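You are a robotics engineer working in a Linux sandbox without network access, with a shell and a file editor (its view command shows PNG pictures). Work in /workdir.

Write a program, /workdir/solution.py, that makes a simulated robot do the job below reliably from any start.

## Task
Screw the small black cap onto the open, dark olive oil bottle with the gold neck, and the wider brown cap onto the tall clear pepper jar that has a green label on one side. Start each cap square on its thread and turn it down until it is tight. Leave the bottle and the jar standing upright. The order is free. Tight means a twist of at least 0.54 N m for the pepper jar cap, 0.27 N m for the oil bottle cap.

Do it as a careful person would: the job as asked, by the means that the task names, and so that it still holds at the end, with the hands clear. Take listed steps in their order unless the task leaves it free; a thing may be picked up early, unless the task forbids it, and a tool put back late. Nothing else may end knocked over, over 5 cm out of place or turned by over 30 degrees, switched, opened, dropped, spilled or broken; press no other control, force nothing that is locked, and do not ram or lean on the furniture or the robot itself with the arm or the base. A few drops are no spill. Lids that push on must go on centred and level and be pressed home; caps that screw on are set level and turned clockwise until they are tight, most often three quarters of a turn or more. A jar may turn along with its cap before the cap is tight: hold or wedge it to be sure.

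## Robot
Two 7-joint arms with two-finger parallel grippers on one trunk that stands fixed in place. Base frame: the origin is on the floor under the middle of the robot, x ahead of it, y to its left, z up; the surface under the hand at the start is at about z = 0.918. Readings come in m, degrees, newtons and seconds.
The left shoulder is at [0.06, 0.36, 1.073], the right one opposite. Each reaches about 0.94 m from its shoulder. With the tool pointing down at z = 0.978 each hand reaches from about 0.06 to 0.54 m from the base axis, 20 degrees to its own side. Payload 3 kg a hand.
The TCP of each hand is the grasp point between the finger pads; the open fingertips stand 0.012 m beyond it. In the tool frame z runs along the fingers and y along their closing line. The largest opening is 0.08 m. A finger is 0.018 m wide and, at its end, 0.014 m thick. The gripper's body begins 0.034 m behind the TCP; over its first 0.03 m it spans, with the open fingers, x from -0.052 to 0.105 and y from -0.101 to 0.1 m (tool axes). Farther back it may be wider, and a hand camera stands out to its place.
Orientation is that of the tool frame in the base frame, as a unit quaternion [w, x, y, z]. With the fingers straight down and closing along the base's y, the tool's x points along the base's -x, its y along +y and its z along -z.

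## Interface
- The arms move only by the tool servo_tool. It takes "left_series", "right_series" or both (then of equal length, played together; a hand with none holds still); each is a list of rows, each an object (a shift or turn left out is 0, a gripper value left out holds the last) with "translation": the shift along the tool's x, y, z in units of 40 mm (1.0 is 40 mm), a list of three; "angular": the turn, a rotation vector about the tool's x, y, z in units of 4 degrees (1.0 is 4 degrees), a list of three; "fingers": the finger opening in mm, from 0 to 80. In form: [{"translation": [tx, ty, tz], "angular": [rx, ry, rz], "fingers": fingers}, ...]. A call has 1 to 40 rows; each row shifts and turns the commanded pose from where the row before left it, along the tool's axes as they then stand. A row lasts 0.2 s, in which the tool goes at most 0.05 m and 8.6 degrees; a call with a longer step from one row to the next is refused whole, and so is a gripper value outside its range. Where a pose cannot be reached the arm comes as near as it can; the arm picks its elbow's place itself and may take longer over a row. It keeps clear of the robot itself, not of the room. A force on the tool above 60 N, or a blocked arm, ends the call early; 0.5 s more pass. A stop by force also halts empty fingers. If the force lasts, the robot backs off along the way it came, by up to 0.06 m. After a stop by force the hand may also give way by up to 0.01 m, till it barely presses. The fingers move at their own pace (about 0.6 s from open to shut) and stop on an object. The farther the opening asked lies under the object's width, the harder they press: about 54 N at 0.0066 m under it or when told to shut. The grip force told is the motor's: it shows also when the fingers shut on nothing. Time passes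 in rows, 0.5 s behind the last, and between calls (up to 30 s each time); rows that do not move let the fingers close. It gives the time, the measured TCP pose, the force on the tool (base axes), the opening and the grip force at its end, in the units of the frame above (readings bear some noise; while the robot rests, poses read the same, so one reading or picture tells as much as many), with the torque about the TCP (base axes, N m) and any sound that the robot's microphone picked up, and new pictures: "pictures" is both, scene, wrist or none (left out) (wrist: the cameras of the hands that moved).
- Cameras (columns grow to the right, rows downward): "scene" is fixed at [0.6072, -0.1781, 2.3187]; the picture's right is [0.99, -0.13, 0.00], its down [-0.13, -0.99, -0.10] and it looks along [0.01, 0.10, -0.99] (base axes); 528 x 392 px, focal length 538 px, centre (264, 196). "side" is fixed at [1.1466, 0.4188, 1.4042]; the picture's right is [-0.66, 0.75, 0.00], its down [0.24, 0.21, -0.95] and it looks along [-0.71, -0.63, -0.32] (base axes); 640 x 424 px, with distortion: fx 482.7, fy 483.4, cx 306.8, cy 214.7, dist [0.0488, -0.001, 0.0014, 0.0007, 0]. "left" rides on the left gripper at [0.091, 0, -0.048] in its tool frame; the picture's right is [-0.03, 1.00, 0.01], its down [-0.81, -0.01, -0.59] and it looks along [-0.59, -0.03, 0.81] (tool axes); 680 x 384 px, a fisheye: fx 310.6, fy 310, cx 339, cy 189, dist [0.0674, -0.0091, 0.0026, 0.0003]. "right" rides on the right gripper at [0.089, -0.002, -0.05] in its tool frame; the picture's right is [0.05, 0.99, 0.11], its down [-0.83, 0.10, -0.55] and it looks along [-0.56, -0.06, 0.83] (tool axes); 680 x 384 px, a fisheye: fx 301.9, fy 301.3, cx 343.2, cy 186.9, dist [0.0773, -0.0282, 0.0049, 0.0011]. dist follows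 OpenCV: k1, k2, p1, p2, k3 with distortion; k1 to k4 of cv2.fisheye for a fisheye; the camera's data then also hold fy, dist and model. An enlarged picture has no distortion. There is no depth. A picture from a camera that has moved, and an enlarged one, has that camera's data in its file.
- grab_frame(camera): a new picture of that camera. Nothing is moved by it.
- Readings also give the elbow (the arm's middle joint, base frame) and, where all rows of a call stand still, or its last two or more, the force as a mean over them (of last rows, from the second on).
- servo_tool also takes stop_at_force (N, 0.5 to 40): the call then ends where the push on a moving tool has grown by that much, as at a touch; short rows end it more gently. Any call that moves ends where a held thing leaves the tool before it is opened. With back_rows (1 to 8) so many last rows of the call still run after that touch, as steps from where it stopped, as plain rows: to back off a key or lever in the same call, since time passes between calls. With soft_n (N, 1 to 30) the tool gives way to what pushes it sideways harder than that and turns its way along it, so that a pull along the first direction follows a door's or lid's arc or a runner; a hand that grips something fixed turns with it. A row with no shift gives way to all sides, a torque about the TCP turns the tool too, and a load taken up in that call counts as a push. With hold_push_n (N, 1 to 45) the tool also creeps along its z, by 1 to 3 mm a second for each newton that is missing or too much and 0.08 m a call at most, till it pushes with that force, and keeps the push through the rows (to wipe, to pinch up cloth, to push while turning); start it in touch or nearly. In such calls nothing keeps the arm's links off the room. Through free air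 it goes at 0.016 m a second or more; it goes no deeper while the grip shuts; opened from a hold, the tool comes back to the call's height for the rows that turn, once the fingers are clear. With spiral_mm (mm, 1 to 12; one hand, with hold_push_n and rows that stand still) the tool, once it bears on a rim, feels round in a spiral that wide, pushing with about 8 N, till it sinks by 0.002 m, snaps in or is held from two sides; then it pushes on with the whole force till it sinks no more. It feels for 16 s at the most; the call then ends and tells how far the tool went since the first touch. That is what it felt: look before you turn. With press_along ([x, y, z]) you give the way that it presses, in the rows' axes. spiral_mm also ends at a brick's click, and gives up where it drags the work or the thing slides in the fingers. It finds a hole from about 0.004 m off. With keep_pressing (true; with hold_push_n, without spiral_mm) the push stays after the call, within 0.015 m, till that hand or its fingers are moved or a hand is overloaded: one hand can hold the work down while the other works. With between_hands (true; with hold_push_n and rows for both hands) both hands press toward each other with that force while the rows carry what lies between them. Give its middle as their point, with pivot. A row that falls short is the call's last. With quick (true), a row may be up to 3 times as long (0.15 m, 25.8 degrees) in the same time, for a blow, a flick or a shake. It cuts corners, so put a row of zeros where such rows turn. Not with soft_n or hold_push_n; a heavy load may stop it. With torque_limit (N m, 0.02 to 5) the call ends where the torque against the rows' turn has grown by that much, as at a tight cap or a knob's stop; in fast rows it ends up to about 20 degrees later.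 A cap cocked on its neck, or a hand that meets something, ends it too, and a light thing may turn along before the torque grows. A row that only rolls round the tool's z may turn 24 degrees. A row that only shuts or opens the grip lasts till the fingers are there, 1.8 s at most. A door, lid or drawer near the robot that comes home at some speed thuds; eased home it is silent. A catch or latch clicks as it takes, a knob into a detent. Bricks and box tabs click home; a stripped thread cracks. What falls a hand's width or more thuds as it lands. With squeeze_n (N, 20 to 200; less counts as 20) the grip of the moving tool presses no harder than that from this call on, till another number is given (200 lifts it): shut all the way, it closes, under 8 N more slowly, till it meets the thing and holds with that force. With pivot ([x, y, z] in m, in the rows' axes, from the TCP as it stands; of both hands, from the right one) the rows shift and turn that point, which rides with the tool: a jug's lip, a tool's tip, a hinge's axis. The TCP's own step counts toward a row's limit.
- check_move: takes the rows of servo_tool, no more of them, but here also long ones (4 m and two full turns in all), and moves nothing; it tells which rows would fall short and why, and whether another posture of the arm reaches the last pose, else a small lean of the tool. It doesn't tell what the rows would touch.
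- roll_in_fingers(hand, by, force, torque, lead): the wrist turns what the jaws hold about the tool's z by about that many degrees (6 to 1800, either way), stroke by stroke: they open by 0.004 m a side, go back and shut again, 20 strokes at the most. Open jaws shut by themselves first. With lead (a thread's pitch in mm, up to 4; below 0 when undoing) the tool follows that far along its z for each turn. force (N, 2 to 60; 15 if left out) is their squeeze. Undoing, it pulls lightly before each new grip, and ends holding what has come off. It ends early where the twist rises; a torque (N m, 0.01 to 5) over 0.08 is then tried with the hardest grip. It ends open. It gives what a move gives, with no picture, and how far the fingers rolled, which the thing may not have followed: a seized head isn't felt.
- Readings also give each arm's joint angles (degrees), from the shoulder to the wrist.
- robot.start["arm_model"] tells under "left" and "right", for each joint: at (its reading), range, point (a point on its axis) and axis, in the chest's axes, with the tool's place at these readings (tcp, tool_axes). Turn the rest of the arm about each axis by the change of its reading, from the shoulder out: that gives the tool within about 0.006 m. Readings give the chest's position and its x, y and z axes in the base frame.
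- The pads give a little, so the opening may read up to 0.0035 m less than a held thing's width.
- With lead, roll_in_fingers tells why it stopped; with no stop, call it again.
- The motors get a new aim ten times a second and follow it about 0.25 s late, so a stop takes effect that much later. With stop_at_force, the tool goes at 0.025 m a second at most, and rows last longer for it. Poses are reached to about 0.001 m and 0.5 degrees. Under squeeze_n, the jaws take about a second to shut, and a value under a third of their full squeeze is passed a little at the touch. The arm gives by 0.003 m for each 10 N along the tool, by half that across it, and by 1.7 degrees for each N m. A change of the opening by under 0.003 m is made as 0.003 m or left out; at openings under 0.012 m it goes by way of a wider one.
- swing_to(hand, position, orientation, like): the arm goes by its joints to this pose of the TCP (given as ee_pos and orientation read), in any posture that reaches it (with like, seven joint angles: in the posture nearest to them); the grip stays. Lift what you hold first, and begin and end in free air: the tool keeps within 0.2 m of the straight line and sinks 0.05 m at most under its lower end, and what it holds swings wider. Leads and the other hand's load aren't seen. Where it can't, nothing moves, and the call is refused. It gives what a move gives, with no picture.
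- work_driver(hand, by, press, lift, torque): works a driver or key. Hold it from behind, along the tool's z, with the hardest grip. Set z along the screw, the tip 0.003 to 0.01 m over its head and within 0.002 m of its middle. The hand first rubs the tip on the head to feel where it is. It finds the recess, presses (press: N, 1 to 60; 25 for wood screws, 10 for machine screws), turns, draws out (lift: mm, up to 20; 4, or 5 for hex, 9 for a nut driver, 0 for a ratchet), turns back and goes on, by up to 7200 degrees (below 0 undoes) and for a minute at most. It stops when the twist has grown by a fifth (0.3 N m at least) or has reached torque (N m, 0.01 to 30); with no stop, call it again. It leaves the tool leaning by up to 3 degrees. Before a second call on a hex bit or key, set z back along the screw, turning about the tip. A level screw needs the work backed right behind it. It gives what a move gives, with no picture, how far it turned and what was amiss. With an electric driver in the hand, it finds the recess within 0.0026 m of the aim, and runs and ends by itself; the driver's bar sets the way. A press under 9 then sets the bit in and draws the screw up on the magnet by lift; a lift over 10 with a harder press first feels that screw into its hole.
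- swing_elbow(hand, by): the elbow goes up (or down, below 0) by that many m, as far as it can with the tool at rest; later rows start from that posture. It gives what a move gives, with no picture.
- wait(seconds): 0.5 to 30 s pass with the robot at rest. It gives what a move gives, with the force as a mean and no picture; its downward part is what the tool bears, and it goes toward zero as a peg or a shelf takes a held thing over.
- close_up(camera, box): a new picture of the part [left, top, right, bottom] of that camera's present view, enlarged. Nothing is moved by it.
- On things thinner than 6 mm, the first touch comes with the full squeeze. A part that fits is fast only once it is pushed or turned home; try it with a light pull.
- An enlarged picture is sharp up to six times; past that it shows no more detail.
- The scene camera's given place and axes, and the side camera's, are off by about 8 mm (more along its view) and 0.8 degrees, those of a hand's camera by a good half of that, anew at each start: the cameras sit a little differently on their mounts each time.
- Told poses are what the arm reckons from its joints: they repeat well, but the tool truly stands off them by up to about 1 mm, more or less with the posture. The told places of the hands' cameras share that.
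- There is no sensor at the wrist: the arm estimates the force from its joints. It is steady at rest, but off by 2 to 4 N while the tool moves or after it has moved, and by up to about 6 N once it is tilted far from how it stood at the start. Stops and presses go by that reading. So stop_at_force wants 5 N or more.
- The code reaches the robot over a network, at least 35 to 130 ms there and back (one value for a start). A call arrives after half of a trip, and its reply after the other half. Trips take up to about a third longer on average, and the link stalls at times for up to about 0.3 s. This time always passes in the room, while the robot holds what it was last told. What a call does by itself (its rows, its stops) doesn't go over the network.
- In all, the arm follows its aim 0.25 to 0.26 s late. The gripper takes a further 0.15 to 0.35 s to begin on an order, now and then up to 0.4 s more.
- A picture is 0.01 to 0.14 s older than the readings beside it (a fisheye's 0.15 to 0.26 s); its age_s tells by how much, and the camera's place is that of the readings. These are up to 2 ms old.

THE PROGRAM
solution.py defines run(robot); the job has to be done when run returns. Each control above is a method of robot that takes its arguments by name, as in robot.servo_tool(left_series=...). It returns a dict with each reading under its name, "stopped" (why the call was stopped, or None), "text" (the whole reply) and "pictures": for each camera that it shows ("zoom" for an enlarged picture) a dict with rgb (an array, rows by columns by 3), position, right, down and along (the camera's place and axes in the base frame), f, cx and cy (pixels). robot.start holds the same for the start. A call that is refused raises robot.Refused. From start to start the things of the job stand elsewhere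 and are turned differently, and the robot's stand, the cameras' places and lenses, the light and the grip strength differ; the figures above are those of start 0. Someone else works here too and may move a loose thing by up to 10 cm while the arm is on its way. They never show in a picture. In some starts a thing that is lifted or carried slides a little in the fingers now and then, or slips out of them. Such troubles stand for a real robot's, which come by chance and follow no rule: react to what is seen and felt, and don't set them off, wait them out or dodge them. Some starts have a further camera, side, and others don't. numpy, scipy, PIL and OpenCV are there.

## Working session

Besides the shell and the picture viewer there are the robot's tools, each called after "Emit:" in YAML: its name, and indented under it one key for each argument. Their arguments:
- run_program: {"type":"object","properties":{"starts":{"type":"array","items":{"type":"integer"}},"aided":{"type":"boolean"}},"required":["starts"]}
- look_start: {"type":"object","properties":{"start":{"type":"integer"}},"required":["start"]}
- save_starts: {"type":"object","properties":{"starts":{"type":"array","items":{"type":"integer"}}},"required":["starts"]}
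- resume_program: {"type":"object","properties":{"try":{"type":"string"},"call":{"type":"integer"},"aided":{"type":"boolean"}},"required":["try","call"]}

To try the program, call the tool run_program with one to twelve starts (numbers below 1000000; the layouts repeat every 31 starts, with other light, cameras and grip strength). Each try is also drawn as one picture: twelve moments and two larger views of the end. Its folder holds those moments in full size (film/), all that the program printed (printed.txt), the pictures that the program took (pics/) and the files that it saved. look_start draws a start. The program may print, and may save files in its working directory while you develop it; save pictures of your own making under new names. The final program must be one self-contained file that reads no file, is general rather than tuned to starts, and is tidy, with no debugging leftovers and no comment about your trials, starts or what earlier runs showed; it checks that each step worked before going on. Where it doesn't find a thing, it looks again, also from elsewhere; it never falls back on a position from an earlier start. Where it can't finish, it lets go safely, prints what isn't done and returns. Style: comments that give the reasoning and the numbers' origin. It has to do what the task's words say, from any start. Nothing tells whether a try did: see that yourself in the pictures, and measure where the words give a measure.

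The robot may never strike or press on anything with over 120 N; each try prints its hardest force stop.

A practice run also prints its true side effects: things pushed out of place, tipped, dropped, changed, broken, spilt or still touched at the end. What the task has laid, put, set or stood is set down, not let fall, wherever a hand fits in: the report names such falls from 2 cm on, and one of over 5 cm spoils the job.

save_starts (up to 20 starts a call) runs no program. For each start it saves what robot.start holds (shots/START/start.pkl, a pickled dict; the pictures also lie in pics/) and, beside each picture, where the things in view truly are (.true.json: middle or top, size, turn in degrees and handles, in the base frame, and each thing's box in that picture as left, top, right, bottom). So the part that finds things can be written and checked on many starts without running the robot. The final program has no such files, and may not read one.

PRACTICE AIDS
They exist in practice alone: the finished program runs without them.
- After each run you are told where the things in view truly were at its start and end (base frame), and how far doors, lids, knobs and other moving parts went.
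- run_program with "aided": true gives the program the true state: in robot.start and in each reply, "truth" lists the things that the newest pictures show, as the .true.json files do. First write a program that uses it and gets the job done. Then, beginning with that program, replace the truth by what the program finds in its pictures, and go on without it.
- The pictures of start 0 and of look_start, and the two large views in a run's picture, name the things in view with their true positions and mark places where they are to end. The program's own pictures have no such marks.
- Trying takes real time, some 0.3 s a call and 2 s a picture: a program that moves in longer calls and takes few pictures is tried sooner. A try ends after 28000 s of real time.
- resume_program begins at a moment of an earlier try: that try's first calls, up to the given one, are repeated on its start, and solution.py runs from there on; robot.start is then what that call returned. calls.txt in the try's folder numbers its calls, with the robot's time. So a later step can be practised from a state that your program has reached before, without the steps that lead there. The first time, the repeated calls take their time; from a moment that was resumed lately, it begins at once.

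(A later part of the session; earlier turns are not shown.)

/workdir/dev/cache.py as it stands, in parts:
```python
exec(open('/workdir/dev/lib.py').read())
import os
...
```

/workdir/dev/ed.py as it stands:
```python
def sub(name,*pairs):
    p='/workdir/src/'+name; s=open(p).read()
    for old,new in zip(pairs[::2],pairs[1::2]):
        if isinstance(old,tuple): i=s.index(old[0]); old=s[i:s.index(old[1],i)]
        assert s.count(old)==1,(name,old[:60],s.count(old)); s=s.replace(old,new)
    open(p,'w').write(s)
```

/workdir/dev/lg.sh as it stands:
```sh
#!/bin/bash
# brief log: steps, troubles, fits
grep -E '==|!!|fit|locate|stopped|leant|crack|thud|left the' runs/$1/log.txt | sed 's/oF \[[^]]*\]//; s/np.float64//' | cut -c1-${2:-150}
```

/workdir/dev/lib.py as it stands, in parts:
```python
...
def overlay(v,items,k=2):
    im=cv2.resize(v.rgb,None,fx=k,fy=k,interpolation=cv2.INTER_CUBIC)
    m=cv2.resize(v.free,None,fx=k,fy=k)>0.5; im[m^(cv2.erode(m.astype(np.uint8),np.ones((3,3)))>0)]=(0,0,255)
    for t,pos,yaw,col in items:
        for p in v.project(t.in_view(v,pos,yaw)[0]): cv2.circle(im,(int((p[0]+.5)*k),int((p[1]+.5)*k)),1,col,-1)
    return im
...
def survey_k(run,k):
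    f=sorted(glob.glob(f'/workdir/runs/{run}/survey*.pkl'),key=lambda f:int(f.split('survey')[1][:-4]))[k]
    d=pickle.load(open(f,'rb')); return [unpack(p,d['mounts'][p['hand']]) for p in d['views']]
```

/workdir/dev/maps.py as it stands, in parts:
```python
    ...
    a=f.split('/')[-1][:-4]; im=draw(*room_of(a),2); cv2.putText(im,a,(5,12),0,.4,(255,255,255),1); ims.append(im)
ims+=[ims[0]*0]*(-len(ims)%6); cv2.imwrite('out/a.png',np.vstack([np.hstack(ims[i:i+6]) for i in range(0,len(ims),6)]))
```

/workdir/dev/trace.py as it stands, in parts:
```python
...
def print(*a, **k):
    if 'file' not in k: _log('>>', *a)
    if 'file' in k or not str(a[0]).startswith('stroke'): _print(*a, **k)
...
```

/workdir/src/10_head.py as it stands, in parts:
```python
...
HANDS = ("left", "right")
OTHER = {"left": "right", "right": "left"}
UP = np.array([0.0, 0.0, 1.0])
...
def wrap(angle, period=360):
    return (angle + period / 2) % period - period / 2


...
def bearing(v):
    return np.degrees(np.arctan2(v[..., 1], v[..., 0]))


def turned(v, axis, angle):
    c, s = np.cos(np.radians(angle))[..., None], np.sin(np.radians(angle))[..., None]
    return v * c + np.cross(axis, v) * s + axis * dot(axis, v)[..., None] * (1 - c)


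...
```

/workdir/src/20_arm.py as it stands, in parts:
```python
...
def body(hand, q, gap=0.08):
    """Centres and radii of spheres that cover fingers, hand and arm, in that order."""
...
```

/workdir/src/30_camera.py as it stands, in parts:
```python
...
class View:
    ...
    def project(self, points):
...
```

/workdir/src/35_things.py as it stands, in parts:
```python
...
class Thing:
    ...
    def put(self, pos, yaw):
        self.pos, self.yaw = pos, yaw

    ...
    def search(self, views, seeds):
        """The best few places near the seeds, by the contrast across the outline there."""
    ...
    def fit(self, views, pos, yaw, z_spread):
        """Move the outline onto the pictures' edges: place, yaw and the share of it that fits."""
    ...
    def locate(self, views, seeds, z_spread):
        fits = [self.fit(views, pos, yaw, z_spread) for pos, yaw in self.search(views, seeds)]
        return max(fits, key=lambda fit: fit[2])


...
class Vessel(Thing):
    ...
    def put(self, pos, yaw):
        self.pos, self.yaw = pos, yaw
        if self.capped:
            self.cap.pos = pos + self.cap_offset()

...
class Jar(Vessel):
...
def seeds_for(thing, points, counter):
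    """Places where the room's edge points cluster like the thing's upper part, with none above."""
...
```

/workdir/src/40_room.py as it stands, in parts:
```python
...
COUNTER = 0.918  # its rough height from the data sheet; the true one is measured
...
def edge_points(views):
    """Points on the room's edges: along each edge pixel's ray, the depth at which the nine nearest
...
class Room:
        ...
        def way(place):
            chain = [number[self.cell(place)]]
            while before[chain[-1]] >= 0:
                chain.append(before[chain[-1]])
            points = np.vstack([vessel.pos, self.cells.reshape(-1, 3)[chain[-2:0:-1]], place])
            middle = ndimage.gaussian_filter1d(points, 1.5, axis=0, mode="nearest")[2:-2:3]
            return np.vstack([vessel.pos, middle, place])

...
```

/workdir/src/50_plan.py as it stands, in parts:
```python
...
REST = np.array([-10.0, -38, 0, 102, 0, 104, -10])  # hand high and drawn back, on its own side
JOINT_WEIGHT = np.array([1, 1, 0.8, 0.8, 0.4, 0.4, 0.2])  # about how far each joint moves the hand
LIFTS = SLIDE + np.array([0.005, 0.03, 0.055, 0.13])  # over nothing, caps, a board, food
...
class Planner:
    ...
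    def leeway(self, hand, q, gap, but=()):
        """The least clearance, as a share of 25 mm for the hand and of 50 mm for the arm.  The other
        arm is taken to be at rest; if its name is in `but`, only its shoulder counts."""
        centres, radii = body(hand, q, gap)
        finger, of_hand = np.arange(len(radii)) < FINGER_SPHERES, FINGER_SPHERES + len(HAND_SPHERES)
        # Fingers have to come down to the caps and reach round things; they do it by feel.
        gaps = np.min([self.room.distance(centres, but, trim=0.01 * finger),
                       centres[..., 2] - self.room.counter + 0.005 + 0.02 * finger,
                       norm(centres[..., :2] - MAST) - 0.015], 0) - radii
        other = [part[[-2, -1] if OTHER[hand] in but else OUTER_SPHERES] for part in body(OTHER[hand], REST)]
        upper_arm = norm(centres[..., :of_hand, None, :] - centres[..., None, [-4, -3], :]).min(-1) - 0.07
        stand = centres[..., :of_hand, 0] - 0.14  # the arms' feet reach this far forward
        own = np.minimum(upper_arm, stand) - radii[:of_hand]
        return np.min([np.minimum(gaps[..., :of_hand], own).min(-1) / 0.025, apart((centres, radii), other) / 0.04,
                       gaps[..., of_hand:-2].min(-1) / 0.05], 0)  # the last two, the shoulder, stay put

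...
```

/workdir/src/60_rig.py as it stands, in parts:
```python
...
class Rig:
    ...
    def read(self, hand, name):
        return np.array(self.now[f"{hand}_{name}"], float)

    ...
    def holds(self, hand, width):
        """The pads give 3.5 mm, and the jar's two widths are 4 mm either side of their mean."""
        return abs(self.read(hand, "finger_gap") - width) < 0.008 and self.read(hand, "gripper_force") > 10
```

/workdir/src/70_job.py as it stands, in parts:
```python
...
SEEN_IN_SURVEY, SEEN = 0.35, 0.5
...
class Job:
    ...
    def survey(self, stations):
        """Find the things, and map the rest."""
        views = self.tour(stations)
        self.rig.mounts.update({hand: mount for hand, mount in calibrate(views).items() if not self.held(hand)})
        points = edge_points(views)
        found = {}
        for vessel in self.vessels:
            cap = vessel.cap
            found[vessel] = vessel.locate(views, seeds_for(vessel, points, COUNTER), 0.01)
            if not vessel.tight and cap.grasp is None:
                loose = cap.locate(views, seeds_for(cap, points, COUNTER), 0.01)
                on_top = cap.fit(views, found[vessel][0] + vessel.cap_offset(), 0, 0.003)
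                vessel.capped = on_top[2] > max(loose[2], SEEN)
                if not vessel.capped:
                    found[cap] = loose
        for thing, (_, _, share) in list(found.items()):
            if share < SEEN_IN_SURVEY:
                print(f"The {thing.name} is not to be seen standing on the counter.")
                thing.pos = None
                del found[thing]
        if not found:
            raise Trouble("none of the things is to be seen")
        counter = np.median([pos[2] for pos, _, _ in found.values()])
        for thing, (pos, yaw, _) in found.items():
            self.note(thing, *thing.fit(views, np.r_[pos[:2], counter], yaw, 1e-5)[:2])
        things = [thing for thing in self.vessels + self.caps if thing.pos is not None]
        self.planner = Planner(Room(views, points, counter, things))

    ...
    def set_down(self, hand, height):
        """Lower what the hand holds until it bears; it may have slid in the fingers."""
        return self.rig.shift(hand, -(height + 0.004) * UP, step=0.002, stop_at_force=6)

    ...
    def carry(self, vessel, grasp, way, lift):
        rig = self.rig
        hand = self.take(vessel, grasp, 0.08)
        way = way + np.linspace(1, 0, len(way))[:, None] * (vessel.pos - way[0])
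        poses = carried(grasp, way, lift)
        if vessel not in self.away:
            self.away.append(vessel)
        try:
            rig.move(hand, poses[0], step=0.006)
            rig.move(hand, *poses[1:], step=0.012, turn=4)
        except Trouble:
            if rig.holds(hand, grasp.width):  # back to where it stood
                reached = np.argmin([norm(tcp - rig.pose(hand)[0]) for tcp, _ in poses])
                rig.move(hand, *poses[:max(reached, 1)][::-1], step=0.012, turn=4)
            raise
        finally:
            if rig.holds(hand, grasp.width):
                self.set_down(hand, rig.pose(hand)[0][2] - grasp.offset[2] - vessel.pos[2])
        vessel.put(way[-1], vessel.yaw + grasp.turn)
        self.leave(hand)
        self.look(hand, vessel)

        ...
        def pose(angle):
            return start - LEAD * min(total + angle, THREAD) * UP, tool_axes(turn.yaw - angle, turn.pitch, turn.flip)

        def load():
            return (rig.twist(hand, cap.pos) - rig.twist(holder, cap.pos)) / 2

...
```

Emit:
run_program:
  starts: [27,28,29,30,10,4,7,8]
  aided: true

```text
start 27: the program ran to its end; ended at 445 s after 236 calls; force stops 0; side effects: none; picture: runs/032_start27/film.png
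truly, at the start (base frame, m): olive oil bottle middle [0.518, 0.172, 1.04], turned -164.0 degrees; pepper jar middle [0.464, -0.087, 1.017], turned -103.0 degrees; vinegar bottle cap middle [0.51, -0.233, 1.179], turned -162.0 degrees; paper bag middle [0.521, -0.227, 1.051]; vinegar bottle middle [0.51, -0.232, 1.052], turned -162.0 degrees; salt jar clasp middle [0.647, 0.386, 1.004], turned to 0.0 degrees (shut 0.0, open 100.0); salt jar lid middle [0.689, 0.384, 0.998], turned to -0.0 degrees (shut 0.0, open 125.0)
truly, at the end (base frame, m): olive oil bottle middle [0.52, 0.17, 1.04], turned -165.0 degrees; pepper jar middle [0.463, -0.088, 1.017], turned -100.0 degrees; vinegar bottle cap middle [0.51, -0.233, 1.179], turned -162.0 degrees; paper towel roll middle [0.397, -0.472, 1.08], turned -131.0 degrees; oil bottle cap middle [0.52, 0.17, 1.155], turned -32.0 degrees
truly, parts that move: salt jar clasp turns from 0 (shut) to 100 (open) degrees: 0 at the start, 0 to 0 on the way, 0 at the end; salt jar lid turns from 0 (shut) to 125 (open) degrees: -0 at the start, -0 to -0 on the way, -0 at the end; food cupboard right door turns from 0 (shut) to 105 (open) degrees: 0 at the start, 0 to 0 on the way, 0 at the end
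The black cap is tight on the oil bottle: 0.67 N m after 271 degrees.
The brown cap is tight on the pepper jar: 1.10 N m after 273 degrees.
calls 236 real 731

start 28: the program ran to its end; ended at 437 s after 227 calls; force stops 0; side effects: none; picture: runs/032_start28/film.png
truly, at the start (base frame, m): olive oil bottle middle [0.443, -0.075, 1.028], turned 120.0 degrees; pepper jar middle [0.665, -0.098, 1.005], turned -33.0 degrees; vinegar bottle cap middle [0.514, -0.253, 1.167], turned -158.0 degrees; paper bag middle [0.525, -0.247, 1.039]; vinegar bottle middle [0.514, -0.253, 1.041], turned -158.0 degrees; salt jar clasp middle [0.587, 0.331, 0.993], turned to 0.0 degrees (shut 0.0, open 100.0); salt jar lid middle [0.621, 0.358, 0.987], turned to -0.0 degrees (shut 0.0, open 125.0); oil bottle cap middle [0.597, 0.154, 0.916], turned -75.0 degrees; paper towel roll middle [0.502, -0.508, 1.084], turned -83.0 degrees; salt jar middle [0.621, 0.358, 0.943], turned -51.0 degrees
truly, at the end (base frame, m): olive oil bottle middle [0.442, -0.078, 1.028], turned 120.0 degrees; pepper jar middle [0.663, -0.103, 1.005], turned -36.0 degrees; vinegar bottle cap middle [0.514, -0.253, 1.167], turned -158.0 degrees; paper towel roll middle [0.502, -0.508, 1.084], turned -83.0 degrees; oil bottle cap middle [0.442, -0.078, 1.144], turned -90.0 degrees
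truly, parts that move: salt jar clasp turns from 0 (shut) to 100 (open) degrees: 0 at the start, 0 to 0 on the way, 0 at the end; salt jar lid turns from 0 (shut) to 125 (open) degrees: -0 at the start, -0 to -0 on the way, -0 at the end; food cupboard right door turns from 0 (shut) to 105 (open) degrees: 0 at the start, 0 to 0 on the way, 0 at the end
The pepper jar is not to be seen standing on the counter.
The black cap is tight on the oil bottle: 0.58 N m after 277 degrees.
The brown cap is tight on the pepper jar: 0.74 N m after 273 degrees.
calls 227 real 741

start 29: the program ran to its end; ended at 425 s after 236 calls; force stops 0; side effects: none; picture: runs/032_start29/film.png
truly, at the start (base frame, m): olive oil bottle middle [0.46, 0.027, 1.04], turned -93.0 degrees; pepper jar middle [0.468, -0.174, 1.017], turned -135.0 degrees; vinegar bottle cap middle [0.483, -0.319, 1.179], turned -165.0 degrees; paper bag middle [0.495, -0.314, 1.051]; vinegar bottle middle [0.483, -0.318, 1.053], turned -165.0 degrees; paper towel roll middle [0.439, -0.6, 1.08], turned -125.0 degrees
truly, at the end (base frame, m): olive oil bottle middle [0.463, 0.028, 1.04], turned -93.0 degrees; pepper jar middle [0.467, -0.158, 1.017], turned -137.0 degrees; vinegar bottle cap middle [0.483, -0.319, 1.179], turned -165.0 degrees; paper towel roll middle [0.439, -0.6, 1.08], turned -125.0 degrees; paper bag middle [0.495, -0.314, 1.051]; pepper jar cap middle [0.467, -0.158, 1.107], turned 32.0 degrees; vinegar bottle middle [0.483, -0.318, 1.053], turned -165.0 degrees
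truly, parts that move: salt jar clasp turns from 0 (shut) to 100 (open) degrees: 0 at the start, 0 to 0 on the way, 0 at the end; salt jar lid turns from 0 (shut) to 125 (open) degrees: -0 at the start, -0 to -0 on the way, -0 at the end
The black cap is tight on the oil bottle: 0.77 N m after 272 degrees.
The brown cap is tight on the pepper jar: 0.94 N m after 271 degrees.
calls 236 real 690

start 30: the program ran to its end; ended at 329 s after 188 calls; force stops 0; side effects: none; picture: runs/032_start30/film.png
truly, at the start (base frame, m): olive oil bottle middle [0.387, -0.072, 1.041], turned -136.0 degrees; pepper jar middle [0.671, -0.153, 1.018], turned -5.0 degrees; vinegar bottle cap middle [0.526, -0.324, 1.18], turned -163.0 degrees; paper bag middle [0.538, -0.319, 1.052]; vinegar bottle middle [0.526, -0.324, 1.054], turned -163.0 degrees; paper towel roll middle [0.502, -0.591, 1.089], turned -143.0 degrees; pepper jar cap middle [0.645, -0.033, 0.931], turned -126.0 degrees
truly, at the end (base frame, m): olive oil bottle middle [0.386, -0.071, 1.041], turned -136.0 degrees; pepper jar middle [0.672, -0.153, 1.018], turned -5.0 degrees; vinegar bottle cap middle [0.526, -0.324, 1.18], turned -163.0 degrees; paper towel roll middle [0.502, -0.591, 1.089], turned -143.0 degrees; paper bag middle [0.538, -0.319, 1.052]; oil bottle cap middle [0.386, -0.071, 1.156], turned -105.0 degrees; vinegar bottle middle [0.526, -0.324, 1.054], turned -163.0 degrees
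truly, parts that move: salt jar clasp turns from 0 (shut) to 100 (open) degrees: 0 at the start, 0 to 0 on the way, 0 at the end; salt jar lid turns from 0 (shut) to 125 (open) degrees: -0 at the start, -0 to -0 on the way, -0 at the end
The black cap is tight on the oil bottle: 0.51 N m after 276 degrees.
The brown cap is tight on the pepper jar: 0.96 N m after 273 degrees.
calls 188 real 578

start 10: the program ran to its end; ended at 493 s after 265 calls; force stops 0; side effects: none; picture: runs/032_start10/film.png
truly, at the start (base frame, m): olive oil bottle middle [0.916, 0.109, 1.031], turned -40.0 degrees; pepper jar middle [0.826, 0.23, 1.008], turned -146.0 degrees
truly, at the end (base frame, m): olive oil bottle middle [0.902, 0.119, 1.031], turned -41.0 degrees; pepper jar middle [0.827, 0.232, 1.008], turned -146.0 degrees
truly, parts that move: salt jar clasp turns from 0 (shut) to 100 (open) degrees: 0 at the start, 0 to 0 on the way, 0 at the end; salt jar lid turns from 0 (shut) to 125 (open) degrees: -0 at the start, -0 to -0 on the way, -0 at the end
The black cap is tight on the oil bottle: 0.54 N m after 272 degrees.
The brown cap is tight on the pepper jar: 0.83 N m after 272 degrees.
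calls 265 real 777

start 4: the program ran to its end; ended at 558 s after 284 calls; force stops 0; side effects: none; picture: runs/032_start4/film.png
truly, at the start (base frame, m): olive oil bottle middle [0.96, 0.197, 1.045], turned 11.0 degrees; pepper jar middle [0.737, 0.361, 1.022], turned -131.0 degrees; squash half middle [0.411, 0.186, 1.005], turned 55.0 degrees; squash half middle [0.546, 0.218, 0.997], turned 61.0 degrees; squash end middle [0.549, 0.324, 0.974], turned 51.0 degrees; ice cream scoop middle [0.451, 0.062, 0.979], turned 37.0 degrees
truly, at the end (base frame, m): olive oil bottle middle [0.96, 0.196, 1.045], turned 8.0 degrees; pepper jar middle [0.726, 0.369, 1.022], turned -131.0 degrees; glass lid middle [0.469, -0.329, 1.025], turned -143.0 degrees
truly, parts that move: salt jar lid turns from 0 (shut) to 125 (open) degrees: -0 at the start, -0 to -0 on the way, -0 at the end; salt jar clasp turns from 0 (shut) to 100 (open) degrees: 0 at the start, 0 to 0 on the way, 0 at the end
The black cap is tight on the oil bottle: 0.78 N m after 275 degrees.
The brown cap is tight on the pepper jar: 1.16 N m after 272 degrees.
calls 284 real 1001

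start 7: the program ran to its end; ended at 568 s after 270 calls; force stops 0; side effects: none; picture: runs/032_start7/film.png
truly, at the start (base frame, m): olive oil bottle middle [0.944, 0.227, 1.034], turned 149.0 degrees; pepper jar middle [0.644, 0.594, 1.011], turned -82.0 degrees; squash end middle [0.499, 0.391, 0.963], turned 54.0 degrees; squash half middle [0.502, 0.285, 0.986], turned 64.0 degrees; squash half middle [0.369, 0.245, 0.989], turned 58.0 degrees; squash end middle [0.564, 0.376, 0.962], turned 16.0 degrees; ice cream scoop middle [0.416, 0.123, 0.967], turned 40.0 degrees; glass lid middle [0.458, -0.301, 1.02], turned -174.0 degrees; carving board middle [0.442, 0.184, 0.932], turned 100.0 degrees
truly, at the end (base frame, m): olive oil bottle middle [0.943, 0.228, 1.034], turned 152.0 degrees; pepper jar middle [0.645, 0.582, 1.011], turned -82.0 degrees; glass lid middle [0.458, -0.301, 1.02], turned -174.0 degrees
truly, parts that move: salt jar lid turns from 0 (shut) to 125 (open) degrees: -0 at the start, -0 to -0 on the way, -0 at the end; salt jar clasp turns from 0 (shut) to 100 (open) degrees: 0 at the start, 0 to 0 on the way, 0 at the end; mixer speed dial turns from 0 (shut) to 120 (open) degrees: 0 at the start, 0 to 0 on the way, 0 at the end; mixer head turns from 0 (shut) to 42 (open) degrees: -0 at the start, -0 to -0 on the way, -0 at the end; mixer whisk turns from 0 (shut) to 360 (open) degrees: -0 at the start, -0 to -0 on the way, -0 at the end
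The black cap is tight on the oil bottle: 0.64 N m after 277 degrees.
The brown cap is tight on the pepper jar: 1.08 N m after 272 degrees.
calls 270 real 1032

start 8: the program ran to its end; ended at 621 s after 333 calls; force stops 0; side effects: none; picture: runs/032_start8/film.png
truly, at the start (base frame, m): olive oil bottle middle [0.692, 0.548, 1.031], turned -20.0 degrees; pepper jar middle [0.808, 0.311, 1.008], turned 36.0 degrees; glass lid middle [0.445, -0.212, 1.013], turned -166.0 degrees; ice cream scoop middle [0.399, 0.188, 0.965], turned 37.0 degrees; salt jar lid middle [0.723, -0.145, 0.989], turned to -0.0 degrees (shut 0.0, open 125.0); casserole dish middle [0.445, -0.212, 0.948], turned -166.0 degrees; squash half middle [0.36, 0.313, 0.986], turned 54.0 degrees; squash end middle [0.498, 0.45, 0.96], turned 50.0 degrees; squash half middle [0.495, 0.344, 0.983], turned 60.0 degrees; salt jar clasp middle [0.752, -0.177, 0.995], turned to 0.0 degrees (shut 0.0, open 100.0); carving board middle [0.429, 0.247, 0.929], turned 97.0 degrees
truly, at the end (base frame, m): olive oil bottle middle [0.679, 0.56, 1.031], turned -30.0 degrees; pepper jar middle [0.808, 0.313, 1.008], turned 36.0 degrees; oil bottle cap middle [0.679, 0.56, 1.146], turned -152.0 degrees
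truly, parts that move: salt jar lid turns from 0 (shut) to 125 (open) degrees: -0 at the start, -0 to -0 on the way, -0 at the end; salt jar clasp turns from 0 (shut) to 100 (open) degrees: 0 at the start, 0 to 0 on the way, 0 at the end
The black cap is tight on the oil bottle: 0.72 N m after 279 degrees.
Looking again, since the pepper jar is not where it should be.
The brown cap is tight on the pepper jar: 0.79 N m after 272 degrees.
calls 333 real 1103
```

```bash
cd /workdir; dev/lg.sh 032_start28 170 | grep -v -E "finger pads" | head -14; echo ...; dev/lg.sh 032_start28 170 | grep -E "locate pepper"; echo; dev/lg.sh 032_start8 190 | grep -v -E "finger pads|stopped" | grep -E "==|!!|pepper jar|oil bottle 1" | head -70
```

```text
   0 == SURVEY [ 0.52  0.2   1.48 15.   60.  ]
 134 locate oil bottle [ 0.4415 -0.0749  0.9068] yaw 0.0 share 0.74 ERR [-1.5  0.1 -0.2] yaw -120.0 tilt 0
 138 locate black cap [0.596  0.1546 0.9055] yaw 0.0 share 0.84 
 139 fit black cap 24 [ 0.4426 -0.0789  1.1325] moved [ 1.1 -4.  -4.8] yaw 0.0 share 0.29 
 170 locate pepper jar [ 0.6599 -0.0898  0.9147] yaw 327.4 share 0.31 ERR [-5.1  8.2  7.7] yaw 0.4 tilt 0
 174 locate brown cap [0.6968 0.0468 0.9052] yaw 0.0 share 0.70 
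 175 fit brown cap 24 [ 0.6563 -0.092   1.0959] moved [-3.6 -2.2  2.2] yaw 0.0 share 0.20 
 175 fit oil bottle 24 [ 0.4418 -0.0751  0.9055] moved [ 0.3 -0.2  0. ] yaw 0.0 share 0.71 ERR [-1.2 -0.1 -1.5] yaw -120.0 tilt 0
 176 fit black cap 24 [0.596  0.1546 0.9055] moved [-0. -0.  0.] yaw 0.0 share 0.85 
 176 fit brown cap 24 [0.6967 0.0468 0.9055] moved [-0.1  0.  -0. ] yaw 0.0 share 0.71 
 181 == TAKE black cap [l y-15 p90 f1 h0.015 c0.3 ] 0.054400000000000004
 208 fit black cap 1 [0.5964 0.1554 0.9067] moved [0.5 0.8 1.2] yaw 0.0 share 0.80 ERR [-0.6  1.4 -0.3] yaw 75.0 tilt 0
 211 fit black cap 1 [0.5962 0.1556 0.9072] moved [-0.3  0.2  0.5] yaw 0.0 share 0.80 ERR [-0.8  1.6  0.2] yaw 75.0 tilt 0
 217 == SEAT oil bottle
...
 170 locate pepper jar [ 0.6599 -0.0898  0.9147] yaw 327.4 share 0.31 ERR [-5.1  8.2  7.7] yaw 0.4 tilt 0
 491 locate pepper jar [ 0.6642 -0.0985  0.9053] yaw 326.4 share 0.51 ERR [-0.8 -0.5 -1.7] yaw -0.6 tilt 0

   0 == SURVEY [ 0.52  0.2   1.48 15.   60.  ]
 142 locate pepper jar [0.807  0.3125 0.91  ] yaw 36.3 share 0.70 ERR [-1.   1.5  1. ] yaw 0.3 tilt 0
 153 fit pepper jar 24 [0.8071 0.3125 0.9093] moved [ 0. -0.  0.] yaw 36.3 share 0.70 ERR [-0.9  1.5  0.3] yaw 0.3 tilt 0
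 236 == CARRY oil bottle [l y0 p60 f1 h0.234 c0.2 ] [ 0.63   -0.04    0.9093] 0.027
 236 == TAKE oil bottle [l y0 p60 f1 h0.234 c0.2 ] 0.08
 265 fit oil bottle 1 [0.6913 0.5475 0.909 ] moved [-0.  -2.  -0.3] yaw 0.0 share 0.83 ERR [-0.7 -0.5 -0. ] yaw 20.0 tilt 0
 268 fit oil bottle 1 [0.691  0.5474 0.9092] moved [-0.3 -0.   0.2] yaw 0.0 share 0.86 ERR [-1.  -0.6  0.2] yaw 20.0 tilt 0
 308 fit oil bottle 1 [ 0.6298 -0.0398  0.9091] moved [-0.2  0.2 -0.2] yaw -11.8 share 0.79 ERR [-0.2  0.2  0.1] yaw 21.2 tilt 0
 310 == TAKE black cap [l y-150 p80 f1 h0.016 c0.7 ] 0.054400000000000004
 329 == SEAT oil bottle
 338 fit oil bottle 1 [ 0.6297 -0.0395  0.9089] moved [-0.1  0.2 -0.4] yaw -11.8 share 0.77 ERR [-0.3  0.5 -0.1] yaw 21.2 tilt 0
 342 fit oil bottle 1 [ 0.6299 -0.0394  0.9087] moved [ 0.2  0.1 -0.2] yaw -11.8 share 0.78 ERR [-0.1  0.6 -0.3] yaw 21.2 tilt 0
 358 == TIGHTEN oil bottle
 358 == TAKE oil bottle [r y90 p15 f1 h0.135 c0.9 ] 0.08
 375 fit oil bottle 1 [ 0.6302 -0.0417  0.9091] moved [ 0.4 -2.3  0.4] yaw -11.8 share 0.74 ERR [ 0.2 -0.7  0.1] yaw 21.2 tilt 0
 378 fit oil bottle 1 [ 0.6302 -0.0416  0.9088] moved [-0.1  0.1 -0.4] yaw -11.8 share 0.69 ERR [ 0.2 -0.6 -0.2] yaw 21.2 tilt 0
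 383 == TAKE black cap [l y-60 p80 f1 h0.016 c1.3 100.0] 0.054400000000000004
 589 fit oil bottle 1 [ 0.629  -0.0407  0.9079] moved [-1.2  0.9 -0.9] yaw -11.8 share 0.82 ERR [-0.   0.3 -1.1] yaw 26.2 tilt 0
 612 == CARRY oil bottle [l y-12 p75 f1 h0.240 c0.2 ] [0.6783 0.5569 0.9093] 0.027
 612 == TAKE oil bottle [l y-12 p75 f1 h0.240 c0.2 ] 0.08
 644 fit oil bottle 1 [ 0.6294 -0.0408  0.9082] moved [ 0.4 -0.   0.3] yaw -11.8 share 0.79 ERR [ 0.4  0.2 -0.8] yaw 26.2 tilt 0
 647 fit oil bottle 1 [ 0.6293 -0.0409  0.9083] moved [-0.1 -0.1  0.2] yaw -11.8 share 0.82 ERR [ 0.3  0.1 -0.7] yaw 26.2 tilt 0
 702 fit oil bottle 1 [0.6795 0.5604 0.9081] moved [ 1.1  3.5 -1.1] yaw 0.0 share 0.82 ERR [ 0.5  0.4 -0.9] yaw 30.0 tilt 0
 704 == CARRY pepper jar [l y36 p30 f-1 h0.187 c0.4 ] [0.73   0.09   0.9093] 0.027
 704 == TAKE pepper jar [l y36 p30 f-1 h0.187 c0.4 ] 0.08
 715 fit pepper jar 1 [0.8072 0.3111 0.9098] moved [ 0.1 -1.4  0.5] yaw 36.6 share 0.72 ERR [-0.8  0.1  0.8] yaw 0.6 tilt 0
 718 fit pepper jar 1 [0.8073 0.3108 0.9095] moved [ 0.2 -0.3 -0.2] yaw 36.5 share 0.67 ERR [-0.7 -0.2  0.5] yaw 0.5 tilt 0
 745 fit pepper jar 1 [0.7297 0.0911 0.9093] moved [-0.3  1.1  0. ] yaw 66.5 share 0.73 ERR [-0.3  0.1  0.3] yaw 0.5 tilt 0
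 746 == TAKE brown cap [l y135 p90 f-1 h0.015 c0.3 ] 0.08
 763 == SEAT pepper jar
 771 fit pepper jar 1 [0.7294 0.0919 0.9089] moved [-0.3  0.9  0.1] yaw 65.9 share 0.83 ERR [-0.6  0.9 -0.1] yaw -0.1 tilt 0
 775 fit pepper jar 1 [0.7291 0.0927 0.91  ] moved [-0.3  0.8  1.2] yaw 66.3 share 0.86 ERR [-0.9  1.7  1. ] yaw 0.3 tilt 0
 792 == TIGHTEN pepper jar
 792 == TAKE pepper jar [r y66 p15 f1 h0.130 c0.5 ] 0.08
 804 fit pepper jar 1 [0.7299 0.0909 0.9086] moved [ 0.8 -1.8 -1.5] yaw 66.4 share 0.50 ERR [-0.1 -0.1 -0.4] yaw 0.4 tilt 0
 804 !! TROUBLE the pepper jar is not where it should be
 804 == WITHDRAW
 808 == SURVEY [ 0.511  0.224  1.483 21.    58.8  ]
 885 locate pepper jar [0.7301 0.0934 0.9079] yaw 65.5 share 0.73 ERR [ 0.1  2.4 -1.1] yaw -0.5 tilt 0
 887 fit pepper jar 24 [0.7298 0.0935 0.9088] moved [-0.4  0.1 -0. ] yaw 65.4 share 0.72 ERR [-0.2  2.5 -0.2] yaw -0.6 tilt 0
 888 == TIGHTEN pepper jar
 888 == TAKE pepper jar [r y65 p15 f1 h0.130 c0.5 ] 0.08
 919 fit pepper jar 1 [0.7296 0.0905 0.9083] moved [-0.2 -3.  -0.6] yaw 66.3 share 0.55 ERR [-0.4 -0.5 -0.7] yaw 0.3 tilt 0
 922 fit pepper jar 1 [0.7299 0.0904 0.9085] moved [ 0.3 -0.1  0.2] yaw 66.5 share 0.48 ERR [-0.1 -0.6 -0.5] yaw 0.5 tilt 0
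 927 == TAKE brown cap [l y-75 p80 f1 h0.016 c1.6 60.0] 0.08
1060 fit pepper jar 1 [0.7295 0.0913 0.9081] moved [-0.3  0.9 -0.4] yaw 64.9 share 0.80 ERR [ 0.5 -0.7 -0.9] yaw -0.1 tilt 0
1060 == CARRY pepper jar [l y65 p45 f-1 h0.192 c0.3 ] [0.8071 0.3125 0.9093] 0.027
1060 == TAKE pepper jar [l y65 p45 f-1 h0.192 c0.3 ] 0.08
1070 fit pepper jar 1 [0.7293 0.0917 0.9087] moved [-0.3  0.4  0.6] yaw 64.2 share 0.82 ERR [ 0.3 -0.3 -0.3] yaw -0.8 tilt 0
1073 fit pepper jar 1 [0.7292 0.0915 0.9088] moved [-0.1 -0.3  0.1] yaw 61.1 share 0.85 ERR [ 0.2 -0.5 -0.2] yaw -3.9 tilt 0
1100 fit pepper jar 1 [0.8077 0.3129 0.9085] moved [ 0.6  0.4 -0.7] yaw 36.4 share 0.83 ERR [-0.3 -0.1 -0.5] yaw 0.4 tilt 0
1100 == WITHDRAW
```

```bash
cd /workdir && export OMP_NUM_THREADS=1 OPENBLAS_NUM_THREADS=1 && cat dev/cache.py dev/sheet.py | head -50; cat > dev/t40.py <<'E'
exec(open('/workdir/dev/lib.py').read())
V=survey_k('032_start28',0); j=Jar(); p=np.array([.665,-.098,.906])
print(j.fit(V,p,-33,.01))
P=edge_points(V); S=seeds_for(j,P,COUNTER); print(np.array(S)); 
for pos,yaw in j.search(V,S): print(pos,yaw,j.fit(V,pos,yaw,.01))
ims=[]
for v in V:
    c=v.project(p+.1*UP)
    if 30<c[0]<650 and 30<c[1]<354 and v.free[int(c[1]),int(c[0])]>.5:
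        im=np.pad(overlay(v,[(j,p,-33,(255,255,0))],2),((120,120),(120,120),(0,0))); x,y=(c*2).astype(int)+120; ims.append(im[y-110:y+110,x-110:x+110]); print(round(j.fit([v],p,-33,.001)[2],2),end=' ')
while len(ims)%6: ims.append(0*ims[0])
cv2.imwrite('out/a.png',np.vstack([np.hstack(ims[i:i+6]) for i in range(0,len(ims),6)])[...,::-1])
E
python dev/t40.py
```

```text
exec(open('/workdir/dev/lib.py').read())
import os
for run in sorted(r.split('/')[-1] for a in sys.argv[1:] for r in glob.glob(f'/workdir/runs/{a}')):
    for k in range(min(2,len(glob.glob(f'/workdir/runs/{run}/room*.pkl')))):
        f=f'/workdir/out/pts/{run}.{k}.npy'
        if not os.path.exists(f): np.save(f,edge_points(survey_k(run,k)))
import sys,pickle,cv2,numpy as np,json,glob
def sheet(ims,cols,path):
    h=max(i.shape[0] for i in ims); w=max(i.shape[1] for i in ims)
    rows=(len(ims)+cols-1)//cols
    S=np.zeros((rows*h,cols*w,3),np.uint8)
    for k,i in enumerate(ims):
        if i.ndim==2: i=np.dstack([i]*3)
        S[k//cols*h:k//cols*h+i.shape[0],k%cols*w:k%cols*w+i.shape[1]]=i
    cv2.imwrite(path,S[...,::-1])
def load(s): return pickle.load(open(f'/workdir/shots/{s}/start.pkl','rb'))
def truth(s):
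    T={}
    for f in glob.glob(f'/workdir/shots/{s}/pics/*.true.json'):
        for t in json.load(open(f))['things']: T[t['name']]=t
    return T
if __name__=='__main__':
    cam=sys.argv[1]; ss=eval(sys.argv[2]); ims=[]
    for s in ss:
        d=load(s)
        if cam in d['pictures']:
            im=d['pictures'][cam]['rgb'].copy(); cv2.putText(im,str(s),(5,20),0,0.7,(255,0,0),2); ims.append(im)
    sheet(ims,int(sys.argv[3]),sys.argv[4])
(array([ 0.6641, -0.0979,  0.9053]), np.float64(-33.26711482392986), np.float64(0.5132686084142395))
[[ 0.645 -0.145  0.918]
 [ 0.66  -0.095  0.918]
 [ 1.045 -0.075  0.918]
 [ 0.655 -0.205  0.918]
 [ 1.02  -0.08   0.918]
 [ 0.62  -0.135  0.918]
 [ 0.665 -0.165  0.918]
 [ 0.7   -0.085  0.918]]
[ 0.65  -0.09   0.918] 300.0 (array([ 0.6546, -0.0953,  0.9145]), np.float64(304.04544241088416), np.float64(0.2974910394265233))
[ 0.65  -0.09   0.918] 312.0 (array([ 0.6556, -0.096 ,  0.9135]), np.float64(306.85307121875405), np.float64(0.3005822416302766))
[ 0.65  -0.085  0.918] 288.0 (array([ 0.6512, -0.0873,  0.9202]), np.float64(285.6343900491113), np.float64(0.24759793052475979))
[ 0.655 -0.085  0.918] 336.0 (array([ 0.6599, -0.0898,  0.9147]), np.float64(327.3831767278597), np.float64(0.3142857142857143))
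0.82 0.49 0.75 0.58 0.71 0.59 0.39 0.21 0.58 0.33 0.7 0.29 0.73 0.24 0.78 0.37 0.48 0.46 0.8 0.22 
```

View /workdir/out/a.png

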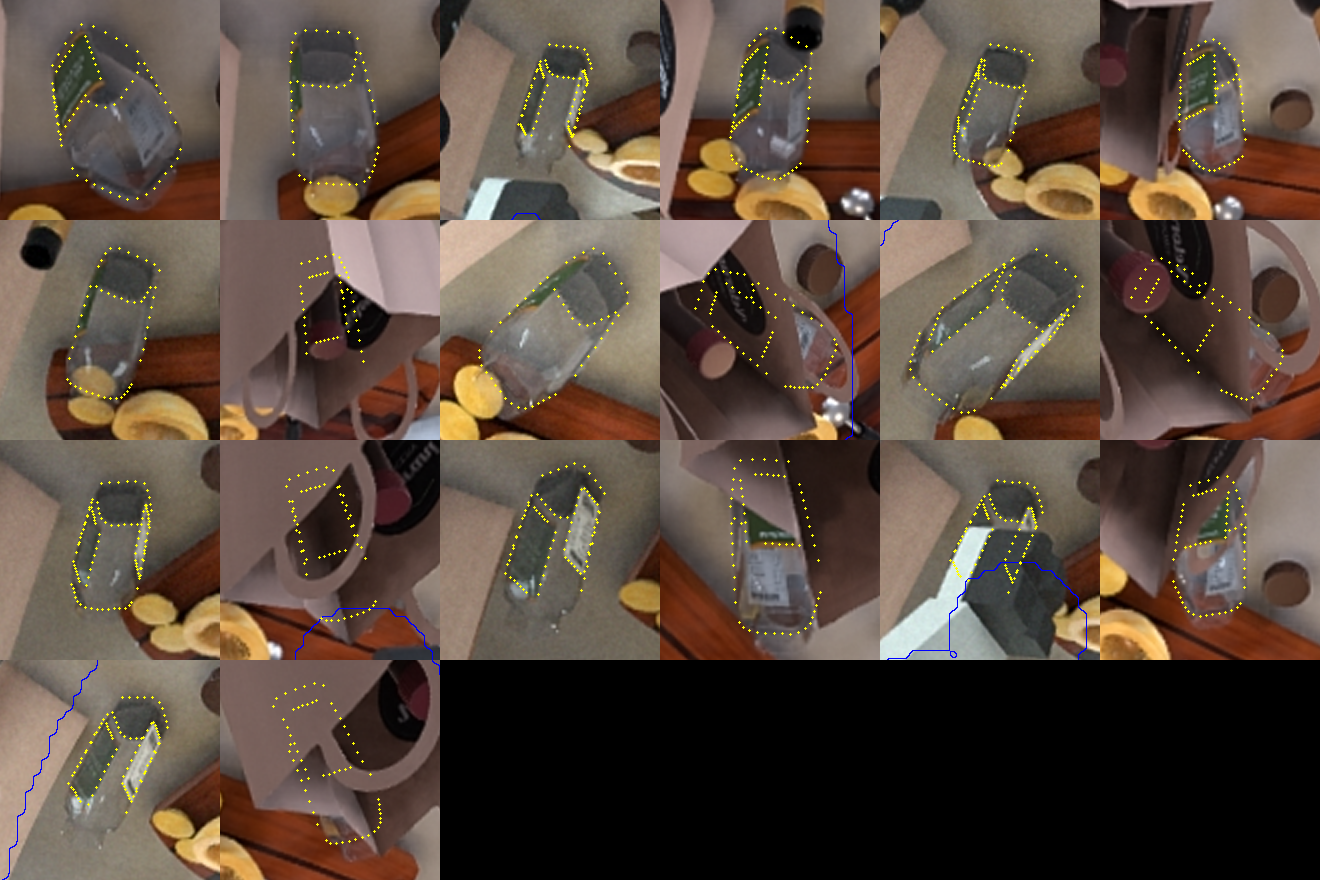

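```bash
cd /workdir && export OMP_NUM_THREADS=1 OPENBLAS_NUM_THREADS=1 && cat dev/ed.py dev/rooms.py && python - <<'E'
exec(open('/workdir/dev/ed.py').read())
sub('src/70_job.py',
'''        found = {}
        for vessel in self.vessels:
            cap = vessel.cap
            found[vessel] = vessel.locate(views, seeds_for(vessel, points, COUNTER), 0.01)
            if not vessel.tight and cap.grasp is None:
                loose = cap.locate(views, seeds_for(cap, points, COUNTER), 0.01)
''','''        found = {}

        def find(thing):  # the clear jar is faint: it needs the counter's height from the others
            heights = [pos[2] for pos, _, share in found.values() if share > SEEN] or [COUNTER]
            return thing.locate(views, seeds_for(thing, points, np.median(heights)), 0.01)

        for vessel in self.vessels:
            cap = vessel.cap
            found[vessel] = find(vessel)
            if not vessel.tight and cap.grasp is None:
                loose = find(cap)
''',
'''        finally:
            if rig.holds(hand, grasp.width):
                self.set_down(hand, rig.pose(hand)[0][2] - grasp.offset[2] - vessel.pos[2])
        vessel.put(way[-1], vessel.yaw + grasp.turn)
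''','''        finally:  # also after a slip, since no picture tells how far the round bottle has turned
            tcp, tool = rig.pose(hand)
            turn = wrap(bearing(tool[:, 1]) - bearing(grasp.tool[:, 1]))
            foot = tcp - turned(grasp.offset, UP, turn)
            vessel.put(np.r_[foot[:2], vessel.pos[2]], vessel.yaw + turn)
            if rig.holds(hand, grasp.width):
                self.set_down(hand, foot[2] - vessel.pos[2])
''')
sub('src/50_plan.py',
'''JOINT_WEIGHT = np''','''RESTING = {hand: body(hand, REST) for hand in HANDS}
JOINT_WEIGHT = np''',
'for part in body(OTHER[hand], REST)]','for part in RESTING[OTHER[hand]]]')
E
grep -n "RESTING\|def find" src/*.py; grep -h "is not where" runs/0[23]*/printed.txt | sort | uniq -c
```

```text
def sub(name,*pairs):
    p='/workdir/src/'+name; s=open(p).read()
    for old,new in zip(pairs[::2],pairs[1::2]):
        if isinstance(old,tuple): i=s.index(old[0]); old=s[i:s.index(old[1],i)]
        assert s.count(old)==1,(name,old[:60],s.count(old)); s=s.replace(old,new)
    open(p,'w').write(s)
exec(open('/workdir/dev/lib.py').read())
import os; os.makedirs('out/rooms',exist_ok=True)
for f in sorted(glob.glob('out/pts/*.npy')):
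    a=f.split('/')[-1][:-4]; run,k=a.split('.')
    if os.path.exists(f'out/rooms/{a}.pkl') and len(sys.argv)<2: continue
    P,T=room_of(run,int(k))
    r=Room(survey_k(run,int(k)),np.load(f),P.room.counter,T); pickle.dump((r.heights,r.bare,r.counter,[(t.pos,t.yaw) for t in T]),open(f'out/rooms/{a}.pkl','wb'))
      1 Looking again, since the black cap is not where it should be.
      2 Looking again, since the brown cap is not where it should be.
      2 Looking again, since the oil bottle is not where it should be.
      4 Looking again, since the pepper jar is not where it should be.
      4 oil bottle the oil bottle is not where it should beTraceback (most recent call last):
  File "<stdin>", line 2, in <module>
  File "<string>", line 2, in sub
FileNotFoundError: [Errno 2] No such file or directory: '/workdir/src/src/70_job.py'
```

```bash
cd /workdir && export OMP_NUM_THREADS=1 OPENBLAS_NUM_THREADS=1 && python - <<'E'
exec(open('/workdir/dev/ed.py').read())
sub('70_job.py',
'''        found = {}
        for vessel in self.vessels:
            cap = vessel.cap
            found[vessel] = vessel.locate(views, seeds_for(vessel, points, COUNTER), 0.01)
            if not vessel.tight and cap.grasp is None:
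                loose = cap.locate(views, seeds_for(cap, points, COUNTER), 0.01)
''','''        found = {}

        def find(thing):  # the clear jar is faint: it needs the counter's height from the others
            heights = [pos[2] for pos, _, share in found.values() if share > SEEN] or [COUNTER]
            return thing.locate(views, seeds_for(thing, points, np.median(heights)), 0.01)

        for vessel in self.vessels:
            cap = vessel.cap
            found[vessel] = find(vessel)
            if not vessel.tight and cap.grasp is None:
                loose = find(cap)
''',
'''        finally:
            if rig.holds(hand, grasp.width):
                self.set_down(hand, rig.pose(hand)[0][2] - grasp.offset[2] - vessel.pos[2])
        vessel.put(way[-1], vessel.yaw + grasp.turn)
''','''        finally:  # also after a slip, since no picture tells how far the round bottle has turned
            tcp, tool = rig.pose(hand)
            turn = wrap(bearing(tool[:, 1]) - bearing(grasp.tool[:, 1]))
            foot = tcp - turned(grasp.offset, UP, turn)
            vessel.put(np.r_[foot[:2], vessel.pos[2]], vessel.yaw + turn)
            if rig.holds(hand, grasp.width):
                self.set_down(hand, foot[2] - vessel.pos[2])
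''')
sub('50_plan.py',
'''JOINT_WEIGHT = np''','''RESTING = {hand: body(hand, REST) for hand in HANDS}
JOINT_WEIGHT = np''',
'for part in body(OTHER[hand], REST)]','for part in RESTING[OTHER[hand]]]')
E
grep -n "RESTING\|def find" src/*.py; for f in $(grep -l "is not where" runs/0[23]*/log.txt); do echo $f; grep -B1 "!! TROUBLE.*is not where" $f | grep -E "fit|locate" | cut -c1-150; done
python - <<'E'
import glob,shutil
for r in sorted(glob.glob('/workdir/runs/03[12]_start*')):
    f=sorted(glob.glob(r+'/room*.pkl'),key=lambda f:int(f.split('room')[1][:-4]))
    import pickle
    k=0 if len(pickle.load(open(f[0],'rb'))[3])==4 else 1
    shutil.copy(f[k],'/workdir/out/rooms/%s.0.pkl'%r.split('/')[-1]) if k==0 else print('skip',r)
E
```

```text
src/50_plan.py:8:RESTING = {hand: body(hand, REST) for hand in HANDS}
src/50_plan.py:61:        other = [part[[-2, -1] if OTHER[hand] in but else OUTER_SPHERES] for part in RESTING[OTHER[hand]]]
src/70_job.py:58:        def find(thing):  # the clear jar is faint: it needs the counter's height from the others
runs/023_start2/log.txt
 129 fit oil bottle 1 [ 0.4528 -0.0611  0.9066] moved [0.4 0.  0. ] yaw 0.0 share 0.16 ERR [ 0.8 -0.1 -1.4] yaw -130.0 tilt 0
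runs/023_start33/log.txt
 126 fit oil bottle 1 [ 0.4512 -0.0625  0.9061] moved [-0.7 -1.8  0. ] yaw 0.0 share 0.15 ERR [-0.8 -1.5 -1.9] yaw -130.0 tilt 0
runs/023_start64/log.txt
 127 fit oil bottle 1 [ 0.4523 -0.0604  0.9067] moved [0.8 1.  0. ] yaw 0.0 share 0.29 ERR [ 0.3  0.6 -1.3] yaw -130.0 tilt 0
runs/023_start9/log.txt
 114 fit oil bottle 1 [ 0.494  -0.0468  0.914 ] moved [1.3 0.2 0. ] yaw 0.0 share 0.16 ERR [-0.   1.2 -1. ] yaw -112.0 tilt 0
runs/024_start0/log.txt
 297 fit pepper jar 1 [ 0.7898 -0.1224  0.9184] moved [-3.8 -0.  -0. ] yaw 150.3 share 0.48 ERR [-2.2  1.6  0.4] yaw -0.7 tilt 0
runs/024_start2/log.txt
 283 fit pepper jar 1 [ 0.6035 -0.0935  0.9057] moved [-0.   0.2  0. ] yaw 332.3 share 0.42 ERR [ 0.5  0.5 -2.3] yaw 4.3 tilt 0
runs/024_start6/log.txt
 324 fit pepper jar 1 [ 0.5941 -0.14    0.9169] moved [ 1.2  0.9 -0. ] yaw 249.1 share 0.49 ERR [ 0.1  1.  -1.1] yaw 1.1 tilt 0
runs/024_start9/log.txt
 163 fit black cap 1 [ 0.4923 -0.0443  1.1449] moved [-1.   3.2  0. ] yaw 0.0 share 0.40 ERR [ 6.3 -7.3 -2.1] yaw 159.0 tilt 0
 238 fit oil bottle 1 [ 0.4893 -0.04    0.9144] moved [ 1.  -0.5 -0. ] yaw 0.0 share 0.45 ERR [-0.7  1.  -0.6] yaw -110.0 tilt 0
 875 fit oil bottle 1 [ 0.541  -0.1349  0.9139] moved [1.5 1.9 0. ] yaw 0.0 share 0.46 ERR [-0.  -0.9 -1.1] yaw 147.0 tilt 0
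runs/025_start15/log.txt
 484 fit brown cap 1 [ 0.5818 -0.0434  1.101 ] moved [ 0.1 -1.4 -0.6] yaw 0.0 share 0.49 ERR [-0.2 -1.4 -0. ] yaw 159.0 tilt 0
runs/025_start7/log.txt
 656 fit brown cap 1 [ 0.6043 -0.149   1.0913] moved [-2.6  2.1  1. ] yaw 0.0 share 0.33 ERR [-2.7  3.   0.3] yaw -30.0 tilt 0
runs/032_start8/log.txt
 804 fit pepper jar 1 [0.7299 0.0909 0.9086] moved [ 0.8 -1.8 -1.5] yaw 66.4 share 0.50 ERR [-0.1 -0.1 -0.4] yaw 0.4 tilt 0
skip /workdir/runs/032_start28
```

```bash
cd /workdir && export OMP_NUM_THREADS=1 OPENBLAS_NUM_THREADS=1 && (python dev/sim.py '[1,2,3]' '031*' > out/s1.txt 2>&1 & python dev/sim.py '[4,5,6]' '032*' > out/s2.txt 2>&1; wait); cat out/s1.txt out/s2.txt | grep -c . ; grep -h -E "FAIL|inf|Error" out/s1.txt out/s2.txt
```

```text
Still running in the background as job /tmp/bash_jobs.1000/2110102d1c2e (pid 7817).
```

```bash
cd /workdir && cat /tmp/bash_jobs.1000/2110102d1c2e/stdout
```

```text
45
031_start20.0 2 brown cap@(0.69 0.11) 110s  capo 0.7; tighto 1.1; p>(0.45 0.18) l5 c2.9; capp 1.1; tightp 2.3; p>(0.55 -0.11) l3 cinfH
032_start7.0 4 black cap@(0.83 0.08) 107s  o>(0.68 0.25) l3 c0.0; capo 1.3; tighto 2.5; o>(0.94 0.23) l3 cinfH; p>(0.62 -0.16) l8 c0.2; capp 1.8; tightp 2.8; p>(0.64 0.58) l8 c0.4H
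032_start7.0 5 black cap@(0.79 -0.02) 123s  o>(0.73 0.25) l3 c0.0; capo 2.5; tighto 2.3; o>(0.94 0.23) l3 c0.0H; p>(0.62 -0.16) l8 c0.2; capp 1.8; tightp 2.8; p>(0.64 0.60) l8 cinfH
032_start7.0 6 pepper jar@(0.57 0.67) 120s  o>(0.68 0.25) l3 c0.0; capo 0.6; tighto 2.5; o>(0.94 0.23) l3 cinfH; p>(0.79 -0.02) l3 c0.0; capp 2.5; tightp 4.2; p>(0.57 0.67) l3 cinfH
```

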